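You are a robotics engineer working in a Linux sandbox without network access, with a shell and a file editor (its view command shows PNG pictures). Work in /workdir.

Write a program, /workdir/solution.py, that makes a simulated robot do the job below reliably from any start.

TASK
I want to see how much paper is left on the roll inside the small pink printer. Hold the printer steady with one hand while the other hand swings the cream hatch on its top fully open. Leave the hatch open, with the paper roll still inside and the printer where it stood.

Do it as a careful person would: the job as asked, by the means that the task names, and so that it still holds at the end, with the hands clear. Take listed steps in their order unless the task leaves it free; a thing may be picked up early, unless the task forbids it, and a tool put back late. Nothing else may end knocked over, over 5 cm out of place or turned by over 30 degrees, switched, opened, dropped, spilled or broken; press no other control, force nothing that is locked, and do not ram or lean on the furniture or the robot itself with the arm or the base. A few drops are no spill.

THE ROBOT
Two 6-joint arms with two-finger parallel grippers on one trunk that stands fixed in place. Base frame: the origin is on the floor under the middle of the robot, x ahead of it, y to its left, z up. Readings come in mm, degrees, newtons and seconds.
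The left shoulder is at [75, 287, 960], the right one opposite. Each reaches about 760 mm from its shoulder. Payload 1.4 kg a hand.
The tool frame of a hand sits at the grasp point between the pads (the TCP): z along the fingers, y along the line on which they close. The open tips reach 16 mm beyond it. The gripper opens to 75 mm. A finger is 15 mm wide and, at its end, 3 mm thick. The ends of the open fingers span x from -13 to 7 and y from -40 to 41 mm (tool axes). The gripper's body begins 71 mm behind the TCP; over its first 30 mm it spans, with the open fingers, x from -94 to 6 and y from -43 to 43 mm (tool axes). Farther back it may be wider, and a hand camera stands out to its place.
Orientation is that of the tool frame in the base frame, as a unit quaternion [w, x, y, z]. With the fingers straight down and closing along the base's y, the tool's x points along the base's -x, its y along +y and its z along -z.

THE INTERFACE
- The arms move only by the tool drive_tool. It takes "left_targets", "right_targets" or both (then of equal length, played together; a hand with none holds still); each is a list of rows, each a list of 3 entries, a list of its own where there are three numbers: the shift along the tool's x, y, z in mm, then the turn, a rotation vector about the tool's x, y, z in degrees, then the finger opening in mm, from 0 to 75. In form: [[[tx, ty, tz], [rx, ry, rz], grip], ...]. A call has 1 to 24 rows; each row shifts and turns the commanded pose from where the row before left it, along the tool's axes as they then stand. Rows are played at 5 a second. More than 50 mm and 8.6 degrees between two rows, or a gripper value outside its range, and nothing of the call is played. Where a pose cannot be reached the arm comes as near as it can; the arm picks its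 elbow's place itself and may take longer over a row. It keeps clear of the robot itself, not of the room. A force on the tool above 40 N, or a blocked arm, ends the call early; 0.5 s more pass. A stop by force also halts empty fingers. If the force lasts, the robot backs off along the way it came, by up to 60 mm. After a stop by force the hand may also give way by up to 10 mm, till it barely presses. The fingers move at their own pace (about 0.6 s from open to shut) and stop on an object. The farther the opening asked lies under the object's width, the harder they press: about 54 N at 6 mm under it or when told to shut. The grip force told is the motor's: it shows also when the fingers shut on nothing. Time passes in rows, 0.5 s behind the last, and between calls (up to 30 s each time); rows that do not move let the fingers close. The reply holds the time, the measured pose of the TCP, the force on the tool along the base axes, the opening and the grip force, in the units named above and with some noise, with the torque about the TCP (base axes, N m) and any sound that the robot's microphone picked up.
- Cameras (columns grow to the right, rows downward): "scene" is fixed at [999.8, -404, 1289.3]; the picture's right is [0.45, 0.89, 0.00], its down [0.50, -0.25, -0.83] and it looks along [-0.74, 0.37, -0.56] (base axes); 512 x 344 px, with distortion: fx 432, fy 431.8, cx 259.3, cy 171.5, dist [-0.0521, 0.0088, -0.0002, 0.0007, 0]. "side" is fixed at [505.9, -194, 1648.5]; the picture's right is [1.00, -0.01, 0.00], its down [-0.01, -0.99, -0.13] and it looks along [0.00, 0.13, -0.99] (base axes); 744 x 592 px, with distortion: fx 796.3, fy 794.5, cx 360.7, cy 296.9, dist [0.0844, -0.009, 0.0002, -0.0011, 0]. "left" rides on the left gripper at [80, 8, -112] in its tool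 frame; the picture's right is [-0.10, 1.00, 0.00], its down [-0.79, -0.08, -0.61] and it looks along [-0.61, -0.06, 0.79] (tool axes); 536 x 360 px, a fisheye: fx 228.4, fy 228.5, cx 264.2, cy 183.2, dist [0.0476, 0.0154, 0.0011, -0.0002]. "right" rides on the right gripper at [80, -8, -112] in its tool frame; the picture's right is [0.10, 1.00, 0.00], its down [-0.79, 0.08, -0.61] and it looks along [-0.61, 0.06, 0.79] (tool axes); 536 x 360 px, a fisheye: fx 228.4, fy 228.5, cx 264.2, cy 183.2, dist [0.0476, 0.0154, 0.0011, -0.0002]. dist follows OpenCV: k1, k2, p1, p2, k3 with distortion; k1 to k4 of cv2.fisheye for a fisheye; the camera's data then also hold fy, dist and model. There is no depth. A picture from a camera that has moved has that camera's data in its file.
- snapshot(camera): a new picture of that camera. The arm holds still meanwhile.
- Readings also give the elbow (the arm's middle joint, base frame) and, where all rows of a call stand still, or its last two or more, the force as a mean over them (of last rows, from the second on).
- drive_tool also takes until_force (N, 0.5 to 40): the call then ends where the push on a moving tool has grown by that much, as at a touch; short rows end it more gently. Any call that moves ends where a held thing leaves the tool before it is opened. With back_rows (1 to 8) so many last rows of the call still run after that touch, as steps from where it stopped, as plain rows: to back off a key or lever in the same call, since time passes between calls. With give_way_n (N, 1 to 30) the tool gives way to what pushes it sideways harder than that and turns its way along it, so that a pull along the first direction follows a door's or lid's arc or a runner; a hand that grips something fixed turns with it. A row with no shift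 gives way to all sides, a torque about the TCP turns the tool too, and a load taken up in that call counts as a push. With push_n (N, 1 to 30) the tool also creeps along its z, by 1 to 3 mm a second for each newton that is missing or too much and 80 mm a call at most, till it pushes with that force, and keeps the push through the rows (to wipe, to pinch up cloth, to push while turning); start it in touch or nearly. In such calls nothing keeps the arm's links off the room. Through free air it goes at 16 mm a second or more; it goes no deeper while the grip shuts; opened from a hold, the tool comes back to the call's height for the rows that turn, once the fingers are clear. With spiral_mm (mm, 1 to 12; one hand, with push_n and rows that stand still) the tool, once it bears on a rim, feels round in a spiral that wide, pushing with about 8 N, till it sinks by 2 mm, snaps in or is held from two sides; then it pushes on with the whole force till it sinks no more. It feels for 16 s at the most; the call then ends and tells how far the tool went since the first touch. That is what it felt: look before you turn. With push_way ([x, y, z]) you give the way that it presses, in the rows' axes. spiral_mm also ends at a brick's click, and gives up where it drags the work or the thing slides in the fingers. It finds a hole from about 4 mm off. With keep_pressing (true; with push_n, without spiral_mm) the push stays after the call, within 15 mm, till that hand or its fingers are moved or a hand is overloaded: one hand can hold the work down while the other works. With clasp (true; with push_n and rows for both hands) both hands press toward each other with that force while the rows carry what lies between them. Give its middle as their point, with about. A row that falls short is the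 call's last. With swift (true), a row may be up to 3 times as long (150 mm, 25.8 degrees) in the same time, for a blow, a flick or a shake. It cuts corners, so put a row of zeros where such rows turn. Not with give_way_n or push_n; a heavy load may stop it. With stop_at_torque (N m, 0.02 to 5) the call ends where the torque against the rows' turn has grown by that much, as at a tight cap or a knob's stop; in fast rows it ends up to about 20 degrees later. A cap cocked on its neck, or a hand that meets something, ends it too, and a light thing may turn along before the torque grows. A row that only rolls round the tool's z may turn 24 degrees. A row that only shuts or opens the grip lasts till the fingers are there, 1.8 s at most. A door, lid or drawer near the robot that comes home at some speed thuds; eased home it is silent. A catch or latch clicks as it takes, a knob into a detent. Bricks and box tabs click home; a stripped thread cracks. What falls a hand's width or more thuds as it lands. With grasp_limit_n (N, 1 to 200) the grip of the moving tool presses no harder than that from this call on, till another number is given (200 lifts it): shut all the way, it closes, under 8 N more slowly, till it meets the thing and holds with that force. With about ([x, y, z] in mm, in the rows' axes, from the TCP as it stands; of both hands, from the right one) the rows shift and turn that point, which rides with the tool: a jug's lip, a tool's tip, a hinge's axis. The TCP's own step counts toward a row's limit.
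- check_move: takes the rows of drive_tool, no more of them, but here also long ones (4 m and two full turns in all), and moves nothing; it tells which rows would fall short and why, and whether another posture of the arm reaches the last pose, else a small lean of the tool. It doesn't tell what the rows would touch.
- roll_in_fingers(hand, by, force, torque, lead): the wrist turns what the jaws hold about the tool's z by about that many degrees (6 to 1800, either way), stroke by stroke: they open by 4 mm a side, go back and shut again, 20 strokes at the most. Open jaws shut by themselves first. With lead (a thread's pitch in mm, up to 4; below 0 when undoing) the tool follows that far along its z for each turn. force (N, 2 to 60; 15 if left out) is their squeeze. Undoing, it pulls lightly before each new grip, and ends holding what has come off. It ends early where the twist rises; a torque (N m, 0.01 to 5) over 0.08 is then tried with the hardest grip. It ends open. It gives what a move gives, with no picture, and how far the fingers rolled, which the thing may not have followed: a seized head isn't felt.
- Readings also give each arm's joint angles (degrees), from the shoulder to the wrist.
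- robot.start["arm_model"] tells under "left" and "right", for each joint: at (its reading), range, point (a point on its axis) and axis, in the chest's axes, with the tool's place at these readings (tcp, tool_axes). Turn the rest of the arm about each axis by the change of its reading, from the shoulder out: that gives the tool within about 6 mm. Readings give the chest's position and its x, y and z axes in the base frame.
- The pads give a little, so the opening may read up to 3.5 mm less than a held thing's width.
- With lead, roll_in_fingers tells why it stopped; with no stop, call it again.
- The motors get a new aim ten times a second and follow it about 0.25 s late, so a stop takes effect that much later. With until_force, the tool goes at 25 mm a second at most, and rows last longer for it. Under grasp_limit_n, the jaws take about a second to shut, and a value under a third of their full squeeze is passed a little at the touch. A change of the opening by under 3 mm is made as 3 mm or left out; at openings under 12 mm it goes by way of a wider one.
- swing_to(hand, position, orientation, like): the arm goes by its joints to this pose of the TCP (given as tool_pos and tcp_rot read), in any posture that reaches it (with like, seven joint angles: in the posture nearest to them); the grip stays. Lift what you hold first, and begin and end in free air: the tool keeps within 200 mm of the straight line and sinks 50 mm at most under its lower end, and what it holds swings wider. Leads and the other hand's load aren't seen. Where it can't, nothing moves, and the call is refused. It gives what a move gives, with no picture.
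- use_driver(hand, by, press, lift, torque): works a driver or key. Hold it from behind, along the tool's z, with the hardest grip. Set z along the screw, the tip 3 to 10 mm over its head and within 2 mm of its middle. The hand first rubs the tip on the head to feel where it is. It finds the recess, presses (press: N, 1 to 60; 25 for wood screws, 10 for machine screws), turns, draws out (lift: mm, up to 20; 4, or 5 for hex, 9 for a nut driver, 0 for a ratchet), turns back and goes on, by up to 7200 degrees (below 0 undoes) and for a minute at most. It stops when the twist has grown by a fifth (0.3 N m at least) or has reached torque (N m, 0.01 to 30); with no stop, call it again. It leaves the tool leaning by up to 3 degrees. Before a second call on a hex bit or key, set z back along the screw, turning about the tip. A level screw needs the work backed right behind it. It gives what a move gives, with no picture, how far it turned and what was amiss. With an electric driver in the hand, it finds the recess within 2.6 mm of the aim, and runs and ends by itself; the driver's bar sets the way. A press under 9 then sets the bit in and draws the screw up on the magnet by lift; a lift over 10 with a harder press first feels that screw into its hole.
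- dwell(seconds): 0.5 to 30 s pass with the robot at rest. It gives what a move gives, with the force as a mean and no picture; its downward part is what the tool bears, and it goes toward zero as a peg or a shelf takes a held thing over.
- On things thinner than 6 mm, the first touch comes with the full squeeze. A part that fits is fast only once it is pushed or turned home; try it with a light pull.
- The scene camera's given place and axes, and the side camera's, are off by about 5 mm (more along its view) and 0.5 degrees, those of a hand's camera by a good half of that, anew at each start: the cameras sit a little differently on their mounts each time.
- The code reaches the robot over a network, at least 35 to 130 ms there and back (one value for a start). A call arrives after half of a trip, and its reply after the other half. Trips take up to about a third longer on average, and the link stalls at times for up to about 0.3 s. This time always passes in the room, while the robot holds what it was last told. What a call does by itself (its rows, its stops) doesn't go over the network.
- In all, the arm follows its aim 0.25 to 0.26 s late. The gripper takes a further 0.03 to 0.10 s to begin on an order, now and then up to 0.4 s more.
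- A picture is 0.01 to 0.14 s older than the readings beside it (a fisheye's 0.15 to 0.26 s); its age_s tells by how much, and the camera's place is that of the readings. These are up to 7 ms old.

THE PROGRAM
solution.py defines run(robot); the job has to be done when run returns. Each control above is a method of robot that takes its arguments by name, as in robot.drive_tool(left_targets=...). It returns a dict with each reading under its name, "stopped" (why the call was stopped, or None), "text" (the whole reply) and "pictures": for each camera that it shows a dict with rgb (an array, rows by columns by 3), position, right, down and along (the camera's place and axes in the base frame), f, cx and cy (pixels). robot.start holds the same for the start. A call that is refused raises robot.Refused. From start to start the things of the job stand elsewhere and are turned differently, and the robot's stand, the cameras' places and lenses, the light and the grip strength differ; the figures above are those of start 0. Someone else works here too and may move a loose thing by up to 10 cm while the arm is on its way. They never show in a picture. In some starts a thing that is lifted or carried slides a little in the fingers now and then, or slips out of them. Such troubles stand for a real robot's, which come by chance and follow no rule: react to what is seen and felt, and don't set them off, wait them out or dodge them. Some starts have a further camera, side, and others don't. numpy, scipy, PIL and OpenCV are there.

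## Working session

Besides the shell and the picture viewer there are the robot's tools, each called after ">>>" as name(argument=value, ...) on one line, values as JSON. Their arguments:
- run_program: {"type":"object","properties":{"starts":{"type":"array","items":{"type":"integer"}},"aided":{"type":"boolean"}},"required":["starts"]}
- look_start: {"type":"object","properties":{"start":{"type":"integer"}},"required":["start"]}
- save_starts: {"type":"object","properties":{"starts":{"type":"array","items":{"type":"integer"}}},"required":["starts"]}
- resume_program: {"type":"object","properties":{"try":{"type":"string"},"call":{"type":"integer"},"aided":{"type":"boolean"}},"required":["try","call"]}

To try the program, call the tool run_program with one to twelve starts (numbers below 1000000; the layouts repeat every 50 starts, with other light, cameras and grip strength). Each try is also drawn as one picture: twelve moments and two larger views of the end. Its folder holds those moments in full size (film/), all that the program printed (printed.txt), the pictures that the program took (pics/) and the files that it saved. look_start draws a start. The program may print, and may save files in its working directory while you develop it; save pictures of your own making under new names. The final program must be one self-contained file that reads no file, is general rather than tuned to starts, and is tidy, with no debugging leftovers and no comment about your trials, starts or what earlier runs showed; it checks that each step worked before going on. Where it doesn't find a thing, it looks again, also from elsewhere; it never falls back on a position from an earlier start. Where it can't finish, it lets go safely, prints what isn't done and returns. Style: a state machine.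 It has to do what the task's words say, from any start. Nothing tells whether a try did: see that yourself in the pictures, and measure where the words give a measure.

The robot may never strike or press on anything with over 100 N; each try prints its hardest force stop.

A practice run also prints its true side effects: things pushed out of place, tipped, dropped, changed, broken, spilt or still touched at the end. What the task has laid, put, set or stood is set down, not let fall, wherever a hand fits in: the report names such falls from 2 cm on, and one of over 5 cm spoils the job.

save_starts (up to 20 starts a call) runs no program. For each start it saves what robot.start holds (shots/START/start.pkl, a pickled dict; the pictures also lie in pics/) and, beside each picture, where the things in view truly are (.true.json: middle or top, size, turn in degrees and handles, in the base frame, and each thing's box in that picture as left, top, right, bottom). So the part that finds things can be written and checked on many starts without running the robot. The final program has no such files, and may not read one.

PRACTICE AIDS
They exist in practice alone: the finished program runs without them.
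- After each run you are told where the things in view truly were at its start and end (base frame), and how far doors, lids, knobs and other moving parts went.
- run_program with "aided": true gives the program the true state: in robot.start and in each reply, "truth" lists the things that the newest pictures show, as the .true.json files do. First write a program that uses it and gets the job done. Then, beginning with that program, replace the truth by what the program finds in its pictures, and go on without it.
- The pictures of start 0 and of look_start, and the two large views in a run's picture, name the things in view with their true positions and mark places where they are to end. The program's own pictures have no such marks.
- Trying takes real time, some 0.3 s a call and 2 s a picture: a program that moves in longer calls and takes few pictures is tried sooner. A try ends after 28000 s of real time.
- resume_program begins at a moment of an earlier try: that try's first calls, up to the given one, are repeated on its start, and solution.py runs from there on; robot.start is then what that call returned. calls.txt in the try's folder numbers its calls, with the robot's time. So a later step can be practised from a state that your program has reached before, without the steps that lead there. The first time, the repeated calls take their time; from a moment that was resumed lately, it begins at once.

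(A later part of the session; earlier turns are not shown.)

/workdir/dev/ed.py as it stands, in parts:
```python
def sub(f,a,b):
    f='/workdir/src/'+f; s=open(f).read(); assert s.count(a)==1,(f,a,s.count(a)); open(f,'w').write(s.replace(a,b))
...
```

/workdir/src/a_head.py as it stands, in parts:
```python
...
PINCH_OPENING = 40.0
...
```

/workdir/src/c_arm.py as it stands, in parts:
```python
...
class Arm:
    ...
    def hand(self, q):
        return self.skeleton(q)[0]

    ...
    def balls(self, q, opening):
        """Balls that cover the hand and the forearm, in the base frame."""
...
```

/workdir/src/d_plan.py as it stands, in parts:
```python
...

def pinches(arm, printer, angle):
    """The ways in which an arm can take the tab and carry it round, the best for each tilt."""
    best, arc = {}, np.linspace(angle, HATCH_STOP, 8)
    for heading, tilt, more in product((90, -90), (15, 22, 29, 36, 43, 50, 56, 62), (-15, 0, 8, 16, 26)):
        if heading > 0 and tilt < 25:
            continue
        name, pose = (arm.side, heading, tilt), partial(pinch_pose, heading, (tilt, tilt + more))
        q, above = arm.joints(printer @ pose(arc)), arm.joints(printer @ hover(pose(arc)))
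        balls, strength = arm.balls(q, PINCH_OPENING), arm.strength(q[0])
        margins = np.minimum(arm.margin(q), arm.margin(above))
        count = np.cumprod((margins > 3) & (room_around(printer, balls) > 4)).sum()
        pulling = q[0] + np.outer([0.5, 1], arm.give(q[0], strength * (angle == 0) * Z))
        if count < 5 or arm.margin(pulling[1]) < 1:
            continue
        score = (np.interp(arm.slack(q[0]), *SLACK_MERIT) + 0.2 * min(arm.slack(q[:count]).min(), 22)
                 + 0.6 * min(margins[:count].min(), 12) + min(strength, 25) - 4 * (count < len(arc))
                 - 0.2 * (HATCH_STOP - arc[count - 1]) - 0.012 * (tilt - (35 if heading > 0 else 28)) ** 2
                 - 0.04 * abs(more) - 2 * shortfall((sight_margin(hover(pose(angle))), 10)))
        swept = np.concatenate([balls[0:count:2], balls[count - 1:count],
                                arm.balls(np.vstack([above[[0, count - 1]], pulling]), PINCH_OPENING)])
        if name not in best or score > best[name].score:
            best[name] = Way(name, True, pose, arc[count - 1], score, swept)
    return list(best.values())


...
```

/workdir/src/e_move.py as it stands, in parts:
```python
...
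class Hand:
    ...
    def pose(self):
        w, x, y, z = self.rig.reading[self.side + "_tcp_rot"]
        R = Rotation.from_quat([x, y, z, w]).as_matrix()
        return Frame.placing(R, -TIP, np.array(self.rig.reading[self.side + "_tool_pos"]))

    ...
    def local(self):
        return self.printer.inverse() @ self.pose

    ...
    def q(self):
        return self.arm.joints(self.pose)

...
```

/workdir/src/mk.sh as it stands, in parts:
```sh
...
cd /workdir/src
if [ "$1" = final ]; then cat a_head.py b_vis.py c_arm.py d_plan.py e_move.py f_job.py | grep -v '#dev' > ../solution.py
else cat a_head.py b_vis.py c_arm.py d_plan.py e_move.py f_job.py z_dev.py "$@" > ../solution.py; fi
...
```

```bash
cd /workdir/src; cat f_job.py z_dev.py
```

```text
# ---------------------------------------------------------------------------- the job

class Job:
    """The state machine. Each state is a method that returns the next one:

    withdraw -> survey -> choose -> hold -> pinch -> unlatch -> swing -> withdraw
                  |                   '---> nudge ---------------------> withdraw
                  '-> report

    A state that fails raises Trouble, which leads to withdraw and so to a fresh survey.
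    """

    def __init__(self, robot):
        self.rig = Rig(robot)
        self.hands = self.opener, self.holder = list(self.rig.hands.values())
        self.printer = self.home = self.way = self.grip = None
        self.angle, self.felt_stop, self.touched = 0.0, False, False
        self.rounds, self.leeway, self.failed, self.sights = 0, 50.0, [], []

    def run(self):
        state, troubles = self.withdraw, 0
        while state:
            DEV.say('STATE', state.__name__) #dev
            DEV.hook(state.__name__, self) #dev
            try:
                state = state()
            except Trouble as trouble:
                print(f"Step {state.__name__} failed: {trouble}.")
                DEV.say('TROUBLE', trouble) #dev
                troubles += 1
                state = self.withdraw if troubles < MOST_ROUNDS + 4 else self.report

    # ---- states

    def withdraw(self):
        """Lets go, with the opening hand first, and takes both hands out of the way."""
        for hand in (self.opener, self.holder):
            hand.let_go()
            self.travel(hand, hand.rest)
        for hand in self.hands:
            hand.realign()
        return self.survey

    def survey(self):
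        """Finds the printer, from other places if need be, and reads how far its hatch is open."""
        for lookouts in zip(*(hand.lookouts for hand in self.hands)):
            for hand, lookout in zip(self.hands, lookouts):
                self.travel(hand, lookout)
            if self.look_around():
                break
        else:
            raise Trouble("no camera shows the printer")
        for hand in self.hands:
            self.travel(hand, hand.rest)
        votes = sum(hatch_votes(*sight) for sight in self.sights)
        angle = np.average(ANGLES, weights=np.exp((votes - votes.max()) / 3))
        self.angle = 0.0 if angle < 6 else min(angle, HATCH_STOP)
        DEV.say('   angle %.1f' % angle, self.felt_stop, DEV.truth()) #dev
        if not self.touched:
            self.home = self.printer
        return self.report if self.fully_open() or self.rounds == MOST_ROUNDS else self.choose

    def choose(self):
        """Decides which hand holds, which one opens, and how."""
        self.rounds += 1
        plan = make_plan(self.hands, self.angle, self.failed)
        DEV.plan(plan) #dev
        if plan is None:
            print("The arms do not both reach the printer.")
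            return self.report
        self.opener, self.holder, self.way, self.foothold = plan[:4]
        self.failed.append(self.way.name)
        self.sights, self.felt_stop = [], False
        return self.hold

    def hold(self):
        """Pins the printer to the table."""
        self.approach(self.holder, self.foothold, 0.0)
        self.touched = True
        self.holder.land(self.foothold, (1.5, 1.5, 1.2), self.angle)
        self.holder.press(1.0 if self.angle == 0 else 0.85)
        self.holder.look(self.angle)
        if np.linalg.norm(self.holder.printer.into(self.holder.arm.hand(self.holder.anchor).p) - self.foothold.p) > 8:
            raise Trouble("the holding fingers slid")
        return self.pinch if self.way.pinched else self.nudge

    def pinch(self):
        """Takes the hatch's tab by its sides."""
        hand, goal = self.opener, self.way.pose(self.angle)
        self.approach(hand, goal, PINCH_OPENING)
        outward = hatch_at(self.angle).R @ -Y * np.sin(np.radians(self.angle))
        hand.land(goal.shifted(2.5 * outward - 0.5 * Z), (2.0, 1.0, 1.2), self.angle)
        hand.set_opening(18.0)
        if not hand.has_tab():
            raise Trouble("the fingers missed the tab")
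        self.grip = hand.local.into(hatch_at(self.angle).out(TAB))
        return self.swing if self.angle > 0 else self.unlatch

    def unlatch(self):
        """Pulls the tab up, harder and harder, till the catch gives; the printer must stay down."""
        hand, q, held = self.opener, self.opener.q, self.holder.printer
        way = Z - 0.25 * np.sign(hand.local.R[1, 2]) * Y
        for pull in np.arange(4, hand.arm.strength(q, hand.printer.R @ way), 1.5):
            hand.exert(q, pull * way)
            DEV.pull(self, pull) #dev
            if self.tab_angle() > 5 and self.holder.look(0.0) and shift_between(held, self.holder.printer) > 7:
                hand.drive(q, step=10.0)
                raise Trouble("the printer lifted")
            if not hand.has_tab():
                raise Trouble("the tab slipped out of the fingers")
            if self.tab_angle() > 18:
                return self.swing
        hand.drive(q, step=15.0)
        raise Trouble("the catch did not give")

    def swing(self):
        """Leads the tab round the hinge, pushing harder where it stalls, till it goes no farther."""
        hand, end, push = self.opener, self.way.end, 4.0
        hand.relax()
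        while push < 10:
            angle, tab = self.tab_angle(), hand.local.out(self.grip)
            if not hand.has_tab() or angle > HATCH_STOP + 15:
                raise Trouble("the tab slipped out of the fingers")
            self.angle = np.clip(angle, 0, HATCH_STOP)
            lead = np.clip(end - 8 - angle, 6, 25)
            ahead = Frame.placing(self.way.pose(angle + lead).R, self.grip, hatch_at(lead).out(tab))
            q = hand.arm.joints(hand.printer @ ahead)
            q = q + hand.arm.give(q, push * hand.printer.R @ hatch_at(angle + lead).R @ Z)
            if hand.arm.margin(q) < 1 or end < min(angle, HATCH_STOP):
                return self.withdraw
            hand.drive(q, step=8.0)
            DEV.pull(self, -push) #dev
            if self.tab_angle() - angle < 3:
                push += 2.5
        self.felt_stop = self.angle > HATCH_STOP - 4
        return self.withdraw

    def nudge(self):
        """Pushes a hatch that already stands well open on to its stop."""
        hand, start = self.opener, run_up(self.way.pose, self.angle)
        self.approach(hand, start, 0.0)
        hand.settle(start, 3.0)
        for angle in np.linspace(self.angle - 8, HATCH_STOP, int((HATCH_STOP - self.angle) / 12) + 2):
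            hand.settle(self.way.pose(angle), 3.0)
            DEV.say('   nudge', angle, DEV.force(hand)) #dev
        hand.exert(hand.q, 6.0 * hatch_at(HATCH_STOP).R @ Z)
        self.felt_stop = hinge_angle(hand.local.p) > hinge_angle(self.way.pose(HATCH_STOP - 4).p)
        self.angle = HATCH_STOP
        hand.move(start, step=10.0)
        return self.withdraw

    def report(self):
        """Says whether the job is done, and what is not."""
        if not self.sights:
            print("Not done: the hatch was not seen open.")
        elif not self.fully_open():
            print(f"Not done: the hatch stands at {self.angle:.0f} of {HATCH_STOP:.0f} degrees.")
        elif shift_between(self.home, self.printer) > 40:
            print("Not done: the hatch is open, but the printer is not where it stood.")
        elif not any(shows_roll(view, printer, self.angle, balls) for view, printer, balls in self.sights):
            print("Not confirmed: the hatch is open, but no camera shows the roll inside.")
        else:
            print("Done: the hatch is fully open, the roll is inside and the printer is where it stood.")

    # ---- helpers

    def fully_open(self):
        return self.angle > HATCH_STOP - (6 if self.felt_stop else 2.5)

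    def tab_angle(self):
        return hinge_angle(self.opener.local.out(self.grip)) - hinge_angle(TAB)

    def look_around(self):
        """Seeks the printer with every camera, the fixed ones first. Tells whether any shows it."""
        self.sights = []
        for camera in [*self.rig.fixed_cameras, *self.rig.hands]:
            view, quality = self.rig.view(camera), 0.0
            if self.printer:
                printer, quality = refit(view, self.printer, self.angle, self.rig.balls())
            if quality < GOOD_FIT and not self.sights:
                printer, quality = search_table(view, CASE + hatch_blocks(self.angle), np.zeros((0, 4)))
            DEV.say('   sight', camera, '%.2f' % quality, printer.out(TOP_MIDDLE), rotvec(printer.R)) #dev
            if quality < GOOD_FIT:
                continue
            if not self.sights:
                found = standing(printer, view.pose.p)
                if self.printer and shift_between(self.printer, found) > 20:
                    self.failed.clear()
                self.printer = self.opener.printer = self.holder.printer = found
            self.sights.append((view, printer, self.rig.balls()))
        return bool(self.sights)

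    def travel(self, hand, q):
        """Takes an arm through free air, by the route that keeps best clear of printer, table and other arm."""
        if np.allclose(hand.command, q):
            return
        other = next(h for h in self.hands if h is not hand).balls()
        lifted = [hand.arm.joints(hand.arm.hand(j).shifted(70 * Z)) for j in (hand.command, q)]
        routes = []
        for via in ([], lifted[1:], lifted[:1], lifted, [hand.rest], [lifted[0], hand.rest, lifted[1]]):
            stops = [hand.command, *via, q]
            path = np.vstack([np.linspace(a, b, 25) for a, b in zip(stops, stops[1:])])
            balls = hand.balls(path)
            near = np.minimum(distance_to(BODY + CONTROLS, balls[..., :3]), balls[..., 2] - 25)
            if self.touched or self.angle > 0:
                near = np.minimum(near, distance_to_sweep(balls[..., :3]))
            clear = np.minimum((near - balls[..., 3]).min(1), gap(balls, other))
            if hand.arm.margin(path[1:]).min() > 0 and clear.min() > min(clear[0], 2) - 2:
                routes.append((min(clear.min(), 25) - len(via), stops[1:]))
        DEV.say('   routes', [round(r[0]) for r in routes]) #dev
        if not routes:
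            raise Trouble(f"there is no free way for the {hand.side} arm")
        hand.drive(*max(routes, key=lambda route: route[0])[1])

    def approach(self, hand, goal, opening):
        """Brings the fingertips to just above a pose, and looks on the way whether the printer is still there."""
        hand.opening = opening
        self.travel(hand, hand.joints_for(hover(goal)))
        if not hand.look(self.angle, wide=True):
            raise Trouble(f"the {hand.side} camera does not show the printer")
        if shift_between(self.printer, hand.printer) > self.leeway:
            self.leeway += 15
            raise Trouble("the printer is not where it was seen")
        hand.at_work = True
        for share in (0.5, 0.25):
            hand.move(hover(goal, share), step=20.0)
            hand.look(self.angle)


def run(robot):
    robot = DEV.wrap(robot) #dev
    return DEV.run(Job(robot)) #dev
    Job(robot).run()


import pickle, time
np.set_printoptions(suppress=True, precision=1, linewidth=200)
class Dev:
    best={}
    def wrap(s, robot):
        s.robot=robot; s.start=robot.start; s.Refused=robot.Refused; s.n=0; s.f=open('log.txt','w',buffering=1); s.views=[]; s.T={}; s.upd(robot.start); s.reads=[]; s.job=None
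        s.T0=dict(s.T); s.aided=bool(s.T); s.seen=set()
        if OPT.get('noside'):
            s.start=dict(s.start); s.start['pictures']={k:v for k,v in s.start['pictures'].items() if k!='side'}
        return s
    def upd(s,r):
        t=r.get('truth')
        if isinstance(t,dict): t=t.get('things',t)
        if t: s.T.update({x['name']:x for x in t})
    def say(s,*a): print(*a,file=s.f)
    def drive_tool(s,**k):
        r=s.robot.drive_tool(**k); s.n+=1; s.reads.append((s.n,{a:b for a,b in r.items() if a not in('pictures','truth','text')}))
        extra=[l for l in r['text'].split('\n') if not l.startswith(('clock','left_','right_','left joints','right joints','chest','stops so far'))]
        if extra: s.say('   !! #%d'%s.n,extra)
        return r
    def swing_to(s,**k):
        r=s.robot.swing_to(**k); s.n+=1; s.reads.append((s.n,{a:b for a,b in r.items() if a not in('pictures','truth','text')})); return r
    def snapshot(s,**k):
        r=s.robot.snapshot(**k); s.n+=1; s.upd(r); return r
    def truth(s):
        p=s.T.get('thermal printer',{}); p0=s.T0.get('thermal printer'); return 'lid %s d %s %d %d'%(s.T.get('thermal printer lid',{}).get('now'),np.subtract(p['centre'],p0['centre']).astype(int),p['yaw']-p0['yaw'],p['tilt']) if p else ''
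    def view(s,c,v):
        j=s.job; import copy; d=dict(v.__dict__); d['image']=np.clip(v.image+.5,0,255).astype(np.uint8); d['pose']=(v.pose.R,v.pose.p)
        pr=j.rig.hands[c].printer if c in j.rig.hands else j.printer
        s.views.append(dict(n=s.n,cam=c,view=d,balls=j.rig.balls(),printer=pr and (pr.R,pr.p),T=dict(s.T),angle=j.angle))
    def force(s,h):
        t=STIFFNESS*np.radians(h.command-h.q); w=1/np.array([.5,.7,.7,.15,.1,.1])
        return h.printer.R.T@np.linalg.lstsq(h.arm.levers(h.q)*w[:,None],t*w,rcond=None)[0]
    def look(s,h,pr,q):
        s.say('   #%d look'%s.n,h.side[0],'%.2f'%q,'d',h.printer.into(pr.out(TOP_MIDDLE))-TOP_MIDDLE,'%.0f'%np.linalg.norm(rotvec(h.printer.R.T@pr.R)),'toe',pr.into(h.arm.hand(h.posture).out(TOE)))
    def plan(s,p): p and s.say('   plan',p.opener.side,*p.way.pose.args,p.way.end,s.best[p.score])
    def pull(s,j,F):
        a=j.tab_angle(); t=''
        if 0<F<12 and a<8: return
        if s.aided: j.rig.view('scene'); t=s.truth()
        x=j.opener.local.out(j.grip)
        s.say('   #%d pull'%s.n,F,'ang %.1f r %.1f x %.1f'%(a,np.linalg.norm((x-HINGE)[1:]),x[0]),'F',s.force(j.opener).round(),'w',j.opener.width,'| H',s.force(j.holder).round(),t)
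    def allcams(s,j):
        for c in [*j.rig.fixed_cameras,'left','right']: j.rig.view(c)
        s.say('   #%d cams'%s.n,s.truth())
    def hook(s,name,j):
        if name in HOOKS: HOOKS[name](j)
    def save(s):
        s.say('clock',s.reads[-1][1]['clock'],'calls',s.n); pickle.dump(dict(views=s.views,reads=s.reads),open('log.pkl','wb'))
DEV=Dev(); HOOKS={}; OPT={}
def _run(job):
    DEV.job=job
    try: job.run()
    except Exception:
        import traceback; DEV.say(traceback.format_exc()); print('CRASH')
    DEV.save()
DEV.run=_run
```

```bash
cd /workdir/src; cat b_vis.py
```

```text
# ---------------------------------------------------------------------------- the printer's looks

PINK, CREAM, BLACK, WOOD = range(4)
COLOURS = np.array([[220, 175, 165], [225, 218, 210], [15, 15, 20], [140, 108, 50]], np.float32)


class Block:
    """A convex prism with edges rounded by a radius."""

    def __init__(self, outline, bottom, top, colour, radius=0.0, place=Frame(np.eye(3), np.zeros(3))):
        count = len(outline)
        index = np.arange(count)
        after = np.roll(index, -1)
        low, high = (place.out(np.c_[outline, np.full(count, z)]) for z in (bottom, top))
        up = place.R[:, 2]
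        self.colour, self.radius, self.centre = colour, radius, (low + high).mean(0) / 2
        self.normals = np.vstack([unit(np.cross(low[after] - low, up)), up, -up])
        self.levels = dot(self.normals, np.vstack([low, high[0], low[0]])) + radius
        self.starts = np.vstack([high, low, low[after]])
        self.ends = np.vstack([high[after], low[after], high[after]])
        self.faces = np.c_[np.tile(index, 3), np.r_[[count] * count, [count + 1] * count, after]]

    def hit(self, eye, rays):
        """Where along each ray it enters the block; infinite where it misses."""
        slope = rays @ self.normals.T
        t = (self.levels - self.normals @ eye) / np.where(abs(slope) < 1e-9, 1e-9, slope)
        enter, leave = np.where(slope < 0, t, -np.inf).max(1), np.where(slope >= 0, t, np.inf).min(1)
        return np.where((enter < leave) & (enter > 0), enter, np.inf)

    def silhouette(self, eye):
        """Points on the block's outline as seen from the eye, and the outward direction at each."""
        facing = (self.normals @ eye > self.levels)[self.faces]
        edges = self.ends - self.starts
        counts = np.round(np.linalg.norm(edges, axis=1) / 3).astype(int) * (facing[:, 0] != facing[:, 1])
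        edge = np.repeat(np.arange(len(edges)), counts)
        along = np.concatenate([(np.arange(n) + 0.5) / max(n, 1) for n in counts])
        points = self.starts[edge] + along[:, None] * edges[edge]
        outward = unit(np.cross(edges[edge], points - eye))
        outward *= np.sign(dot(points - self.centre, outward))[:, None]
        return points + self.radius * outward, outward


def box(x0, x1, y0, y1, z0, z1, colour, r=0.0, *place):
    corners = [[x0 + r, y0 + r], [x1 - r, y0 + r], [x1 - r, y1 - r], [x0 + r, y1 - r]]
    return Block(corners, z0 + r, z1 - r, colour, r, *place)


def knob(x, y, radius, z0, z1, colour):
    a = np.arange(16) * np.pi / 8
    return Block([x, y] + 1.02 * radius * np.c_[np.cos(a), np.sin(a)], z0, z1, colour)


CASE = [box(-52, 52, -32, 86.2, 1.6, 52.2, PINK, 3.1),          # body
        box(47, 52, 29.5, 86.2, 40, 57.2, PINK, 1),             # rails beside the hatch
        box(-52, -47, 29.5, 86.2, 40, 57.2, PINK, 1),
        box(-36.4, 36.4, -85.8, -29, 2, 11.7, CREAM, 0.5),      # tray
        box(-30.8, 14.8, 7.9, 20.4, 52.6, 52.7, BLACK),         # display
        knob(0, -15, 6.7, 52.2, 54.1, BLACK),                   # key
        knob(-28, -13, 9.3, 53.2, 62.9, CREAM),                 # dial
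        box(15, 23, -20.5, -13.5, 52.2, 58, CREAM, 0.5)]        # switch


def hatch_blocks(angle):
    return [box(-45.5, 45.5, 30.4, 85.1, 53.7, 57, CREAM, 0.8, hatch_at(angle)),
            box(-14.1, 14.1, 24.2, 32.4, 55.6, 57, CREAM, 0.4, hatch_at(angle))]


def cast(blocks, eye, rays):
    """The colour that each ray meets first, and where along the ray."""
    t = np.array([block.hit(eye, rays) for block in blocks])
    colours = np.array([block.colour for block in blocks])
    return np.where(np.isfinite(t.min(0)), colours[t.argmin(0)], WOOD), t.min(0)


def unhidden(points, eye, balls):
    """Which points the eye sees past the balls that stand for the hands."""
    centres, rays = balls[:, :3] - eye, points - eye
    along = unit(rays) @ centres.T
    between = (along > balls[:, 3] + 25) & (along < np.linalg.norm(rays, axis=1)[:, None] + 5)
    return ~(between & (dot(centres, centres) - along ** 2 < balls[:, 3] ** 2)).any(1)


def colour_edges(blocks, eye):
    """Visible points where two colours meet: point, outward direction, inner and outer colour."""
    found = []
    for block in blocks:
        points, outward = block.silhouette(eye)
        rays, others = points - eye, [b for b in blocks if b is not block]
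        millimetre = 1 / np.linalg.norm(rays, axis=1)
        inner, t = cast(others, eye, rays - 0.8 * outward)
        own = block.hit(eye, rays - 0.8 * outward)
        keep = (t > 1 - 3 * millimetre) & ((t > own - 0.3 * millimetre) | (inner == block.colour))
        outer, t = cast(others, eye, rays + 0.6 * outward)
        keep &= (t > 1 - 3 * millimetre) & (outer != block.colour)
        keep &= outer == cast(others, eye, rays + 2.5 * outward)[0]
        keep &= (outer != WOOD) | (points[:, 2] + 350 * unit(rays)[:, 2] < 0)
        found.append((points[keep], outward[keep], np.full(keep.sum(), block.colour), outer[keep]))
    return [np.concatenate(column) for column in zip(*found)]


# ---------------------------------------------------------------------------- seeing

class View:
    """A picture with its lens and the camera's pose."""

    def __init__(self, picture):
        axes = np.column_stack([picture["right"], picture["down"], picture["along"]])
        self.pose = Frame(Rotation.from_matrix(axes).as_matrix(), picture["position"])
        self.image = cv2.GaussianBlur(np.asarray(picture["rgb"], np.float32), (0, 0), 0.7)
        self.size = np.array(self.image.shape[1::-1])
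        self.focal = np.array([picture["f"], picture.get("fy", picture["f"])])
        self.centre = np.array([picture["cx"], picture["cy"]])
        self.fisheye = picture.get("model") == "fisheye"
        self.dist = np.zeros(5) if picture.get("dist") is None else np.array(picture["dist"], float)

    def pixels(self, points):
        """Pixels of points in the camera's frame."""
        (x, y, z), d = np.moveaxis(points, -1, 0), self.dist
        if self.fisheye:
            r = np.maximum(np.hypot(x, y), 1e-9)
            angle = np.arctan2(r, z)
            k = angle * np.polyval([*d[3::-1], 1], angle ** 2) / r
            u, v = k * x, k * y
        else:
            x, y = (np.clip(c / np.maximum(z, 1e-3), -2, 2) for c in (x, y))
            rr = x * x + y * y
            k = np.polyval([d[4], d[1], d[0], 1], rr)
            u = k * x + 2 * d[2] * x * y + d[3] * (rr + 2 * x * x)
            v = k * y + 2 * d[3] * x * y + d[2] * (rr + 2 * y * y)
        return np.stack([u, v], -1) * self.focal + self.centre

    def shows(self, pixels):
        inside = ((pixels > 3) & (pixels < self.size - 4)).all(-1)
        if self.fisheye:
            inside &= np.linalg.norm(pixels - self.centre, axis=-1) < 0.48 * self.size[0]
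        return inside

    def sample(self, pixels):
        return cv2.remap(self.image, pixels.astype(np.float32), None, cv2.INTER_LINEAR,
                         borderMode=cv2.BORDER_REPLICATE)

    def across(self, points, outward, steps):
        """For outline points in the camera's frame: pixels, outward normals, colours along those."""
        pixels = self.pixels(points)
        along = unit(self.pixels(points + 0.1 * unit(np.cross(outward, points))) - pixels)
        normals = along[:, ::-1] * [-1, 1]
        line = pixels[:, None] + steps[:, None] * normals[:, None]
        return pixels, normals, sum(self.sample(line + k * along[:, None]) for k in (-1, 0, 1)) / 3


def search_steps(reach):
    return np.arange(-reach - 2, reach + 2.1, 0.5)


def steepest_rise(profiles, reach):
    """Where each profile rises most: offset in pixels, size of the rise, index of its foot."""
    rise, offsets = profiles[:, 4:] - profiles[:, :-4], search_steps(reach)[2:-2]
    best = (rise * (1 - 0.3 * (offsets / (reach + 1)) ** 2))[:, 1:-1].argmax(1) + 1
    a, b, c = (rise[np.arange(len(best)), best + k] for k in (-1, 0, 1))
    return offsets[best] + 0.5 * np.clip(0.5 * (a - c) / np.minimum(a - 2 * b + c, -1e-6), -1, 1), b, best


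def adjust(view, pose, guess, pivot, doubt, points, targets, normals, weights, reach):
    """Moves a thing's pose in the camera's frame so that its outline points fall on the edges found.

    doubt: by how many degrees and millimetres about the pivot the guess may be off.
    """
    prior = np.diag(np.repeat(doubt, 3) ** -2.0)
    for i in range(6):
        seen, middle = pose.out(points), pose.out(pivot)
        pixels = view.pixels(seen)
        miss = dot(targets - pixels, normals)
        slope = np.stack([dot(view.pixels(seen + 0.05 * e) - pixels, normals) / 0.05 for e in (X, Y, Z)], 1)
        J = np.c_[np.radians(np.cross(seen - middle, slope)), slope]
        scale = max(0.5, 0.4 * reach * 0.75 ** i)
        w = weights / (scale + miss ** 2 / scale) ** 2
        back = np.r_[rotvec(guess.R @ pose.R.T), guess.out(pivot) - middle]
        step = np.linalg.solve(J.T @ (J * w[:, None]) + prior, J.T @ (w * miss) + prior @ back)
        pose = Frame.placing(turn(step[:3]) @ pose.R, pivot, middle + step[3:])
    return pose, dot(targets - view.pixels(pose.out(points)), normals)


def find_edges(view, pose, blocks, balls, reach):
    """Seeks the colour edges of blocks, posed in the camera's frame, within so many pixels.

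    Gives for each edge point in clear sight: the point, its pixel and normal, how far along that
    the edge was found, and a weight, which is zero where none was.
    """
    eye = pose.inverse().p
    points, outward, inner, outer = colour_edges(blocks, eye)
    pixels, normals, colour = view.across(pose.out(points), outward @ pose.R.T, search_steps(reach))
    red, green, blue = np.moveaxis(colour, -1, 0) / (np.percentile(colour.mean(2), 80, axis=1)[:, None] + 10)
    light, dark = (red + green + blue) / 3, (inner == BLACK) | (outer == BLACK)
    profiles = np.select([c[:, None] for c in (inner == BLACK, outer == BLACK, outer == WOOD, inner == CREAM)],
                         [light / 2, -light / 2, 0.55 * green - blue, red - 1.3 * green], 1.3 * green - red)
    offset, rise, foot = steepest_rise(profiles, reach)
    each = np.arange(len(foot))
    lit = dark | (np.minimum(light[each, foot], light[each, foot + 4]) > 0.3)
    seen = lit & unhidden(points, eye, balls) & view.shows(pixels)
    weights = (rise > 0.05) * np.where(inner == BLACK, 1.0, 0.5)
    return [column[seen] for column in (points, pixels, normals, offset, weights)]


def fit_printer(view, printer, blocks, balls, reaches=(8, 6, 4, 3, 2)):
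    """Refines the printer's pose on its colour edges. Also gives the share of edges that match."""
    pose = guess = view.pose.inverse() @ printer
    for reach in reaches:
        points, pixels, normals, offset, weights = find_edges(view, pose, blocks, balls, reach)
        if len(points) < 35:
            return printer, 0.0
        pose, miss = adjust(view, pose, guess, TOP_MIDDLE, (1.9, 10.0) if view.fisheye else (1.0, 5.0), points,
                            pixels + offset[:, None] * normals, normals, weights, reach)
    return view.pose @ pose, ((weights > 0) & (abs(miss) < 1)).sum() / max(len(points), 70)


def hatch_votes(view, printer, balls):
    """How well the picture fits each of the hatch's angles: edges that are there less those missing."""
    pose, votes = view.pose.inverse() @ fit_printer(view, printer, CASE, balls, (3, 2))[0], []
    for angle in ANGLES:
        *_, offset, weights = find_edges(view, pose, CASE + hatch_blocks(angle), balls, 3)
        votes.append(np.sum((weights > 0) * np.exp(-0.5 * offset ** 2) - 0.6))
    return np.array(votes)


def tints(colours):
    """Brightness, blueness and redness, in a form that light and colour cast merely shift."""
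    red, green, blue = np.moveaxis(np.log(colours + 12), -1, 0)
    return np.stack([0.12 * (red + green + blue), blue - green, 1.5 * (red - green)], -1).astype(np.float32)


def match(image, pattern, mask):
    """The best normalised correlation of a masked pattern with an image of tints, and its place."""
    mask = mask.astype(np.float32)
    pattern = tints(cv2.GaussianBlur(pattern, (0, 0), 0.6))
    pattern = (pattern - pattern[mask > 0].mean(0)) * mask[..., None]
    sums = [cv2.matchTemplate(plane, mask, cv2.TM_CCORR) for plane in (dot(image, image), *cv2.split(image))]
    spread = np.maximum(sums[0] - sum(s * s for s in sums[1:]) / mask.sum(), 0) + 0.003 * mask.sum()
    scores = cv2.matchTemplate(image, pattern / (np.linalg.norm(pattern) + 1e-6), cv2.TM_CCORR) / np.sqrt(spread)
    _, score, _, place = cv2.minMaxLoc(scores)
    return score, np.array(place)


def search_table(view, blocks, balls):
    """Looks for the printer's top all over the table. Gives its pose and how well it matches."""
    cell, corner = 2.5, np.array([250.0, -500.0])
    x, y = np.meshgrid(np.arange(0, 640, cell), np.arange(0, 1000, cell))
    pixels = view.pixels(view.pose.into(np.dstack([x, y, 0 * x]) + [*corner, TABLE_Z + DECK_Z]))
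    plan_view = tints(np.where(view.shows(pixels)[..., None], view.sample(pixels), COLOURS[WOOD]))
    x, y = np.meshgrid(*[np.arange(-30, 31) * cell] * 2)
    candidates = []
    for yaw in range(0, 360, 6):
        top = np.dstack([x, y, 0 * x]) @ turn(Z, yaw)
        colours = cast(blocks, TOP_MIDDLE + 1e5 * Z, top.reshape(-1, 3) - 1e5 * Z)[0].reshape(x.shape)
        score, place = match(plan_view, COLOURS[colours], (abs(top[..., :2]) < [51, 58]).all(-1))
        middle = np.append(corner + (place + 30) * cell, TABLE_Z + DECK_Z)
        candidates.append((score, Frame.placing(turn(Z, yaw), TOP_MIDDLE, middle)))
    candidates.sort(key=lambda c: -c[0])
    return max((fit_printer(view, guess, blocks, balls, (5, 4, 3, 2)) for _, guess in candidates[:3]),
               key=lambda fit: fit[1])


def search_nearby(view, printer, angle, balls):
    """Roughly finds the printer in a hand's picture, given that the hand may point some degrees off."""
    eye = printer.into(view.pose.p)
    ahead = unit(TOP_MIDDLE - 10 * Z - eye)
    right = unit(np.cross(ahead, printer.R.T @ view.pose.R[:, 1]))
    sight = np.column_stack([right, np.cross(ahead, right), ahead])
    cell, half, spare = 0.012, 55, 26
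    x, y = np.meshgrid(*[np.arange(-half - spare, half + spare + 1) * cell] * 2)
    inner, candidates = (slice(spare, -spare),) * 2, []
    rays = np.dstack([x, y, 1 + 0 * x])
    model_rays = (rays[inner] @ sight.T).reshape(-1, 3)
    colours, depth = cast(CASE + hatch_blocks(angle), eye, model_rays)
    points = eye + model_rays * np.minimum(depth, 1e3)[:, None]
    shaded = (angle > 0) & (abs(points[:, 0]) < 47) & (points[:, 1:] > [30, 51]).all(1)      # open hatch and well
    mask = ((colours != WOOD) & ~shaded & unhidden(points, eye, balls)).reshape(x[inner].shape)
    if mask.sum() < 100:
        return printer
    for roll in (-5, 0, 5):
        axes = printer.R @ sight @ turn(Z, roll)
        pixels = view.pixels(rays @ axes.T @ view.pose.R)
        image = np.where(view.shows(pixels)[..., None], view.sample(pixels), 0.8 * COLOURS[PINK])
        score, place = match(tints(image), COLOURS[colours.reshape(mask.shape)], mask)
        shift = np.degrees((place - spare) * cell)
        R = axes @ turn(np.array([-shift[1], shift[0], 0])) @ sight.T
        candidates.append((score, Frame.placing(R, eye, view.pose.p)))
    return max(candidates, key=lambda c: c[0])[1]


def refit(view, printer, angle, balls, wide=False):
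    """The printer's pose in a picture that shows it near the given one, and how well it matches."""
    models = [CASE + hatch_blocks(angle), CASE] if angle > 0 else [CASE + hatch_blocks(0)]
    fits = [fit_printer(view, printer, blocks, balls) for blocks in models]
    shifts = np.vstack([0 * Z, 20 * view.pose.R.T[1:], -20 * view.pose.R.T[1:]])
    for shift in shifts if wide else shifts[:1]:
        if view.fisheye and max(quality for _, quality in fits) < 0.7:
            guess = search_nearby(view, printer.shifted(shift), angle, balls)
            fits += [fit_printer(view, guess, blocks, balls, (12, 10, 8, 6, 4, 3, 2)) for blocks in models]
    return max(fits, key=lambda fit: fit[1])


def standing(printer, eye):
    """A pose set upright, and moved along the line of sight till it stands on the table."""
    sight, yaw = printer.out(TOP_MIDDLE) - eye, np.degrees(np.arctan2(printer.R[1, 0], printer.R[0, 0]))
    return Frame.placing(turn(Z, yaw), TOP_MIDDLE, eye + sight * (TABLE_Z + DECK_Z - eye[2]) / sight[2])


def shows_roll(view, printer, angle, balls):
    """Whether the picture shows something whiter than the pink deck in the open well."""
    roll, deck = (np.linspace([-20, y, z], [20, y, z], 9) for y, z in ((54, 40), (1, DECK_Z)))
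    eye = printer.into(view.pose.p)
    mouth = roll + (eye - roll) * 14 / (eye[2] - 40)
    inside = (abs(mouth[:, :2] - [0, 56]) < [43, 23]).all(1)
    redness = []
    for points in (roll[inside], deck):
        pixels = view.pixels(view.pose.into(printer.out(points)))
        seen = view.shows(pixels) & unhidden(points, eye, balls) & (cast(hatch_blocks(angle), eye, points - eye)[1] > 1)
        if seen.sum() < 3:
            return False
        redness.append(np.median(tints(view.sample(pixels[None, seen]))[..., 2]))
    return redness[0] < redness[1] - 0.035


def camera_mount(view, hand, opening):
    """The camera's true pose in the hand frame, from the outline of the open fingers."""
    backs = [(6, 3.4, -3), (6, 4.2, -7.5), (6, 5.9, -17.5), (6, 7.7, -27.5), (6, 10.1, -33.5),
             (6, 16.0, -47.5), (6, 21.8, -61.5)]
    faces = [(4, 0.2, -1.5), (0, 0.1, -1.5), (-5, 0.2, -1.8), (-10, 0.5, -5.5), (-20, 0.8, -15.5),
             (-35, 2.1, -30.5), (-50, 3.4, -45.5)]
    ends = [(6, 1.2, -0.8), (6, 1.6, -0.8)]
    outline = [np.array([a + u * (b - a) + opening / 2 * Y, b - a, out]) * [1, side, 1]
               for side in (-1, 1) for line, out in ((backs, Y), (faces, -Y), (ends, Z))
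               for a, b in zip(np.array(line), np.array(line[1:])) for u in (1 / 6, 1 / 2, 5 / 6)]
    points, along, away = np.moveaxis(outline, 1, 0)
    pose = guess = view.pose.inverse() @ hand
    eye = pose.inverse().p
    outward = unit(np.cross(along, points - eye))
    outward *= np.sign(dot(outward, away))[:, None]
    for reach in (12, 8, 5, 3, 2, 2):
        pixels, normals, colour = view.across(pose.out(points), outward @ pose.R.T, search_steps(reach))
        light = np.sqrt(colour[..., :2].mean(2))
        offset, rise, _ = steepest_rise(6 * np.log(light + 1) if reach > 3 else light, reach)
        pose, miss = adjust(view, pose, guess, eye, (0.3, 2.5), points, pixels + offset[:, None] * normals,
                            normals, rise > 0.5, reach)
    return (pose if np.mean((rise > 0.5) & (abs(miss) < 1)) > 0.4 else guess).inverse()
```

```bash
cd /workdir; cat dev/ed.py dev/sm.py dev/lg.sh dev/tplan.py dev/base.py; ls runs | tail -12; nproc
```

```text
def sub(f,a,b):
    f='/workdir/src/'+f; s=open(f).read(); assert s.count(a)==1,(f,a,s.count(a)); open(f,'w').write(s.replace(a,b))
def between(f,a,b,new):
    f='/workdir/src/'+f; s=open(f).read(); i=s.index(a); j=s.index(b,i+1) if b else len(s); open(f,'w').write(s[:i]+new+s[j:])
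import sys,glob,re
for d in sorted(glob.glob(f'/workdir/runs/{sys.argv[1]}_start*'),key=lambda d:int(d.split('start')[-1])):
    out=[]; st=''; qs=[]; n0=0; last=None
    def flush():
        global qs,last
        if qs and st in('hold','pinch','nudge'): out.append('%s%d q%.2f'%(st[0].upper(),len(qs),min(qs)))
        if last: out.append(last)
        qs=[]; last=None
    for l in open(d+'/log.txt'):
        w=l.split()
        if not w: continue
        if w[0]=='STATE': flush(); st=w[1]
        elif w[0]=='plan':
            m=re.search(r'plan (.)\w+ (.*) ([\d.]+) \[ *(-?\d+).*cap (\d+) +H (\d+).*apart (\d+) +lens (\d+)',l); g=m.groups(); out.append('| %s %s e%.0f x%s c%s H%s a%s L%s'%(g[0],re.sub(r'\.\d*| +(?= )|,','',g[1]),float(g[2]),*g[3:]))
        elif len(w)>3 and w[1]=='look': qs.append(float(w[3]))
        elif len(w)>3 and w[1]=='pull': last='%sN>%.0f'%(w[2],float(w[4]))
        elif w[0]=='angle' and float(w[1])>3: out.append('A'+w[1]+('(%s)'%w[4] if len(w)>4 else ''))
        elif w[0]=='TROUBLE': flush(); out.append('!!'+l[8:].split(';')[0].split(':')[-1].strip()+'!!')
        elif w[0]=='Traceback': out.append('CRASH')
    print(d.split('start')[-1],*out)
#!/bin/bash
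for r in "$@"; do echo "== $r"; grep -v -e routes -e "\['stops so far: [0-9]*'\]" ${NOS:+-e settle} ${NOL:+-e look} /workdir/runs/$r/log.txt | grep -v -e '^ *~' -e '^ *\^' | sed 's/  */ /g; s/\.0,/,/g; s/\[ /[/g; s/ \]/]/g' | cut -c1-200; done
import sys,time,os
from types import SimpleNamespace as NS
from common import load,frame
for f in ('a_head','c_arm','d_plan','z_dev'): exec(open(f'/workdir/src/{f}.py').read())
np.set_printoptions(precision=0)
st,_=load(0); arms=[Arm(st,h) for h in ('left','right')]; A=float(os.environ.get('A',0))
for s in list(map(int,sys.argv[1:])) or range(35):
    if s<35: o,P=frame(load(s)[1]); pr=Frame(P,o); name=s
    else:
        g=np.random.default_rng(s); v=g.uniform([425,-190,0],[630,190,360]); pr=Frame(turn(Z,v[2]),[v[0],v[1],750]); name='%d%s'%(s,v)
    t=time.time(); p=make_plan([NS(arm=a,printer=pr) for a in arms],A,[]); t=time.time()-t
    if p is None: print(name,None); continue
    w=p.way; arm=p.opener.arm; q0=np.array([arm.joints(pr@w.pose(a)) for a in (A,w.end)])
    hv=gap(arm.balls(arm.joints(pr@hover(w.pose(A))),40),p.holder.arm.balls(p.holder.arm.joints(pr@p.hold),0))
    print(' '.join(' '.join(map(str,(name,arm.side[0],*w.pose.args,int(w.end),'sl',int(arm.slack(q0).min()),'S',int(arm.strength(q0[0])),'hv',int(hv),DEV.best[p.score],'%.0fs'%t))).replace('.','').replace('clear','c').replace('room','r').replace('slack','s').replace('margin','m').replace('apart','a').split()),flush=True)
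import pickle,sys,time,glob
from common import load,frame,loadpic
for f in ('a_head','b_vis','c_arm','d_plan'): exec(''.join(l for l in open(f'/workdir/src/{f}.py') if '#dev' not in l))
np.set_printoptions(suppress=True,precision=1,linewidth=200)
def hpose(r,h):
    w,x,y,z=r[h+'_tcp_rot']; return Frame.placing(Rotation.from_quat([x,y,z,w]).as_matrix(),-TIP,np.array(r[h+'_tool_pos']))
def mkview(d):
    v=View.__new__(View); v.__dict__.update(d); v.image=v.image.astype(np.float32); v.pose=Frame(*d['pose']); return v
014_start11
015_start1
015_start11
015_start19
016_start1
016_start15
016_start16
016_start27
016_start33
016_start34
016_start4
016_start9
2
```

```bash
cd /workdir/dev; cat > /tmp/e1.py <<'EOF'
from ed import *
sub('d_plan.py','''def pinches(arm, printer, angle):''','''def pull_way(hand):
    """The direction in which a hand pulls the catch open: up, and a little toward its wrist."""
    return Z - 0.25 * np.sign(hand.R[1, 2]) * Y


def pinches(arm, printer, angle):''')
sub('d_plan.py','''        balls, strength = arm.balls(q, PINCH_OPENING), arm.strength(q[0])
''','''        balls, up = arm.balls(q, PINCH_OPENING), printer.R @ pull_way(pose(0))
        strength = arm.strength(q[0], up)
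''')
sub('d_plan.py','strength * (angle == 0) * Z))','strength * (angle == 0) * up))')
sub('d_plan.py','''        swept = np.concatenate([balls[0:count:2], balls[count - 1:count],
                                arm.balls(np.vstack([above[[0, count - 1]], pulling]), PINCH_OPENING)])
''','''        swept = np.concatenate([balls[0:count:2], balls[count - 1:count], arm.balls(pulling, PINCH_OPENING),
                                arm.balls(above[[0, count - 1]], PINCH_OPENING) + [[[0, 0, 0, 12]], [[0, 0, 0, 0]]]])
''')
sub('f_job.py','''        way = Z - 0.25 * np.sign(hand.local.R[1, 2]) * Y
''','''        way = pull_way(hand.local)
''')
EOF
python3 /tmp/e1.py 2>&1 || PYTHONPATH=. python3 /tmp/e1.py; (OMP_NUM_THREADS=1 python3 tplan.py $(seq 0 17) > /tmp/p1.txt &  OMP_NUM_THREADS=1 python3 tplan.py $(seq 18 34) > /tmp/p2.txt; wait); cat /tmp/p1.txt /tmp/p2.txt
```

```text
Traceback (most recent call last):
  File "/tmp/e1.py", line 1, in <module>
    from ed import *
ModuleNotFoundError: No module named 'ed'
0 r 90 (36, 52) 105 sl 26 S 27 hv 58 [-35 7 39 69 -83] cap 15 H 23 c 8 r 26 s 34 m 29 a 11 lens 93 6s
1 l 90 (62, 78) 90 sl 20 S 19 hv 40 [ 35 10 -203 69 -97] cap 16 H 29 c 8 r 15 s 182 m 38 a 6 lens 110 2s
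2 r 90 (36, 52) 105 sl 37 S 30 hv 49 [ 26 2 146 67 78] cap 20 H 28 c 8 r 24 s 37 m 27 a 7 lens 90 9s
3 r -90 (43, 43) 105 sl 31 S 20 hv 56 [ 25 9 -165 69 -85] cap 20 H 27 c 8 r 25 s 103 m 37 a 6 lens 95 7s
4 l -90 (56, 56) 105 sl 22 S 21 hv 52 [ 0 7 56 45 69] cap 26 H 28 c 7 r 24 s 44 m 33 a 13 lens 126 2s
5 r -90 (36, 36) 105 sl 31 S 23 hv 44 [ 26 8 -202 56 -54] cap 20 H 28 c 8 r 26 s 39 m 30 a 6 lens 90 5s
6 r -90 (43, 43) 105 sl 119 S 30 hv 48 [ 7 7 125 48 -73] cap 24 H 25 c 6 r 26 s 93 m 56 a 13 lens 123 8s
7 r -90 (43, 43) 105 sl 160 S 25 hv 44 [ 23 7 -198 55 -51] cap 20 H 25 c 8 r 27 s 190 m 54 a 6 lens 91 5s
8 r -90 (43, 43) 105 sl 166 S 28 hv 46 [ 23 4 147 50 -57] cap 20 H 26 c 6 r 28 s 204 m 50 a 9 lens 107 11s
9 r 90 (56, 72) 90 sl 20 S 18 hv 52 [-39 9 5 65 94] cap 13 H 20 c 8 r 26 s 269 m 25 a 9 lens 115 3s
10 l 90 (36, 36) 105 sl 50 S 27 hv 40 [ 26 2 143 62 78] cap 17 H 19 c 8 r 25 s 246 m 14 a 6 lens 101 5s
11 r 90 (36, 44) 105 sl 48 S 27 hv 48 [-38 10 -36 58 79] cap 13 H 19 c 8 r 33 s 229 m 16 a 12 lens 110 5s
12 r -90 (36, 36) 105 sl 71 S 24 hv 46 [ 27 10 -192 57 -59] cap 20 H 30 c 8 r 29 s 118 m 38 a 5 lens 93 12s
13 r -90 (43, 43) 105 sl 101 S 25 hv 43 [ 19 8 -204 54 -55] cap 19 H 20 c 8 r 25 s 34 m 29 a 5 lens 96 6s
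14 r 90 (36, 44) 105 sl 28 S 27 hv 58 [-39 8 5 63 97] cap 14 H 25 c 8 r 25 s 256 m 37 a 11 lens 123 5s
15 l 90 (56, 64) 105 sl 18 S 26 hv 32 [-36 7 51 70 -75] cap 14 H 23 c 8 r 25 s 23 m 21 a 8 lens 81 6s
16 r -90 (56, 56) 105 sl 34 S 18 hv 44 [ 27 9 -160 57 -83] cap 20 H 30 c 8 r 29 s 94 m 39 a 7 lens 117 9s
17 l 90 (29, 45) 105 sl 27 S 30 hv 52 [ 26 1 -207 67 77] cap 16 H 18 c 8 r 27 s 143 m 15 a 8 lens 90 5s
18 l 90 (43, 59) 105 sl 28 S 20 hv 54 [ 31 6 165 66 93] cap 15 H 18 c 8 r 25 s 85 m 39 a 8 lens 112 4s
19 r 90 (36, 36) 105 sl 83 S 28 hv 44 [-36 7 30 58 -84] cap 14 H 18 c 8 r 35 s 204 m 34 a 9 lens 115 6s
20 r -90 (50, 50) 105 sl 38 S 27 hv 56 [ 28 4 -159 70 -92] cap 20 H 30 c 8 r 19 s 24 m 17 a 7 lens 102 9s
21 r 90 (43, 59) 105 sl 36 S 30 hv 48 [ 28 4 138 68 82] cap 19 H 28 c 8 r 21 s 35 m 26 a 7 lens 92 8s
22 l -90 (36, 36) 105 sl 127 S 29 hv 60 [-10 6 73 62 60] cap 27 H 30 c 5 r 22 s 34 m 21 a 11 lens 83 6s
23 l 90 (29, 45) 105 sl 56 S 30 hv 47 [ 27 9 -162 63 -84] cap 20 H 30 c 8 r 28 s 133 m 36 a 6 lens 105 11s
24 l 90 (36, 36) 105 sl 23 S 30 hv 49 [ 28 1 157 65 83] cap 20 H 30 c 8 r 28 s 134 m 35 a 8 lens 100 10s
25 l 90 (29, 45) 105 sl 23 S 29 hv 47 [ 28 1 -209 62 78] cap 16 H 18 c 8 r 28 s 232 m 15 a 8 lens 101 6s
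26 l 90 (43, 69) 105 sl 23 S 21 hv 51 [ 27 -0 161 67 84] cap 20 H 30 c 7 r 28 s 158 m 35 a 7 lens 97 8s
27 r 90 (36, 36) 105 sl 101 S 30 hv 60 [-38 12 4 65 93] cap 14 H 26 c 8 r 25 s 90 m 38 a 9 lens 113 6s
28 l -90 (29, 29) 105 sl 107 S 30 hv 68 [-39 7 5 64 96] cap 14 H 29 c 8 r 25 s 187 m 41 a 11 lens 118 11s
29 r -90 (29, 29) 105 sl 99 S 30 hv 45 [ 28 7 -149 66 -79] cap 20 H 30 c 8 r 25 s 167 m 38 a 8 lens 94 12s
30 r -90 (43, 43) 105 sl 40 S 28 hv 45 [ 30 -0 145 52 71] cap 14 H 16 c 8 r 33 s 51 m 35 a 10 lens 116 5s
31 r -90 (36, 36) 105 sl 51 S 30 hv 51 [ 27 1 159 59 83] cap 20 H 29 c 8 r 30 s 195 m 46 a 9 lens 114 11s
32 l 90 (36, 36) 105 sl 46 S 28 hv 54 [ 32 10 -204 67 -98] cap 18 H 30 c 8 r 17 s 254 m 35 a 6 lens 115 6s
33 l -90 (43, 43) 105 sl 29 S 20 hv 69 [-39 8 4 65 94] cap 13 H 24 c 8 r 25 s 192 m 41 a 12 lens 115 3s
34 l -90 (36, 36) 105 sl 118 S 29 hv 56 [-9 0 66 57 55] cap 26 H 30 c 5 r 28 s 45 m 31 a 10 lens 88 5s
```

```bash
cd /workdir; ls runs | tr '\n' ' '; echo; for n in 014 015 016; do python3 dev/sm.py $n; done; grep -h "pull" runs/012_start*/log.txt | head -5
```

```text
003_start0 004_start24 004_start8 005_start24 006_start24 007_start24 008_start11 008_start3 009_start11 009_start3 010_start11 010_start3 011_start11 011_start24 011_start3 011_start7 012_start11 012_start3 012_start7 013_start11 013_start19 013_start22 013_start25 014_start1 014_start11 015_start1 015_start11 015_start19 016_start1 016_start15 016_start16 016_start27 016_start33 016_start34 016_start4 016_start9 
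1 | l 90 (56 72) e90 x34 c17 H32 a5 L112 H6 q0.71 P7 q0.52 13.0N>58 -6.5N>93 A89.9(89.1) | r [ 0 131 51 -113] e105 x39 c14 H31 a15 L115 H5 q0.83 !!the arm was blocked (hand on something outside)!! CRASH
11 | r 90 (36 36) e105 x-38 c13 H19 a12 L111 H6 q0.86 P5 q0.82 17.5N>4 !!the arm was blocked!! !!the held thing left the tool!! CRASH
1 | l 90 (62 70) e105 x34 c17 H30 a4 L115 H6 q0.72 P5 q0.49 16.0N>56 -4.0N>103 !!the held thing left the tool!! A52.5(54.1) | l 90 (50 76) e90 x33 c15 H19 a25 L121 H6 q0.80 P1 q0.21 !!the printer is not where it was seen!! A54.4(54.0) | l 90 (56 72) e98 x34 c15 H21 a18 L147 H6 q0.83 P1 q0.19 !!the printer is not where it was seen!! A54.8(53.9) | l 90 (43 69) e105 x32 c15 H20 a26 L120 H6 q0.79 P1 q0.13 !!the printer is not where it was seen!! A53.2(53.8) | l 90 (50 76) e90 x28 c16 H19 a16 L118 H6 q0.84 P1 q0.24 !!the printer is not where it was seen!! A52.7(53.7) | l 90 (62 70) e105 x33 c15 H21 a21 L118 H6 q0.83 P1 q0.20 !!the printer is not where it was seen!! A52.5(53.6) | l 90 (56 72) e98 x27 c16 H19 a16 L115 H6 q0.87 P1 q0.22 !!the printer is not where it was seen!! A52.5(53.5)
11 | r 90 (36 36) e105 x-39 c13 H21 a11 L118 H6 q0.87 P5 q0.81 19.0N>4 !!the held thing left the tool!! A64.4(62.9) | l [-21 45 29 97] e105 x39 c14 H30 a21 L118 H6 q0.65 N3 q0.83 A105.2(105.0)
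19 | r 90 (29 29) e105 x-36 c14 H19 a10 L115 H6 q0.76 P5 q0.83 19.0N>31 -9.0N>108 A105.0(105.0)
1 | l 90 (62 70) e105 x33 c17 H30 a4 L113 H6 q0.69 P6 q0.44 16.0N>9 !!the held thing left the tool!! A55.0(55.2) | r [ 34 141 24 -47] e105 x35 c14 H18 a7 L101 H10 q0.71 N3 q0.80 A105.0(105.0)
4 | l -90 (56 56) e105 x3 c27 H30 a12 L119 H6 q0.76 P7 q0.71 20.5N>36 -9.0N>108 A105.0(105.0)
9 | r 90 (50 66) e105 x-36 c14 H19 a7 L110 H6 q0.58 P5 q0.43 14.5N>56 -4.0N>80 A80.0(80.3) | l [ -0 67 55 107] e105 x-37 c15 H25 a14 L108 H6 q0.67 N3 q0.83 A105.0(105.0)
15 | l 90 (50 66) e105 x-35 c16 H28 a8 L91 H4 q0.64 !!the right arm does not reach!! | l 90 (56 64) e105 x-37 c15 H27 a8 L87 H5 q0.62 !!the arm was blocked (hand on something outside)!! | r 90 (50 66) e105 x-35 c14 H19 a7 L114 H6 q0.73 P5 q0.62 11.5N>46 -4.0N>50 !!the arm was blocked!! A35.0(35.9) | r 90 (43 69) e105 x-35 c14 H19 a18 L115 H6 q0.75 P5 q0.73 !!the right arm does not reach!! A35.0(35.6) | l 90 (43 69) e105 x38 c14 H27 a12 L82 H6 q0.58 P9 q0.71 -9.0N>110 A105.0(104.9)
16 | r -90 (50 50) e105 x27 c20 H29 a8 L112 H6 q0.84 P5 q0.62 22.0N>34 -9.0N>112 A105.0(105.0)
27 | r 90 (29 29) e105 x-38 c14 H27 a11 L114 H5 q0.81 !!the arm was blocked (hand on something outside)!! | r 90 (36 36) e105 x-39 c14 H28 a11 L114 H6 q0.86 P5 q0.74 20.5N>26 -9.0N>111 A105.0(105.0)
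33 | l -90 (43 43) e105 x-39 c14 H24 a11 L117 H6 q0.77 P5 q0.84 19.0N>28 -9.0N>108 A105.0(105.0)
34 | l -90 (29 29) e105 x-36 c14 H19 a10 L117 H1 q0.76 !!the printer is not where it was seen!! | l -90 (36 36) e105 x-36 c13 H19 a11 L115 H6 q0.73 P5 q0.89 20.5N>27 -9.0N>111 A105.0(105.0)
```

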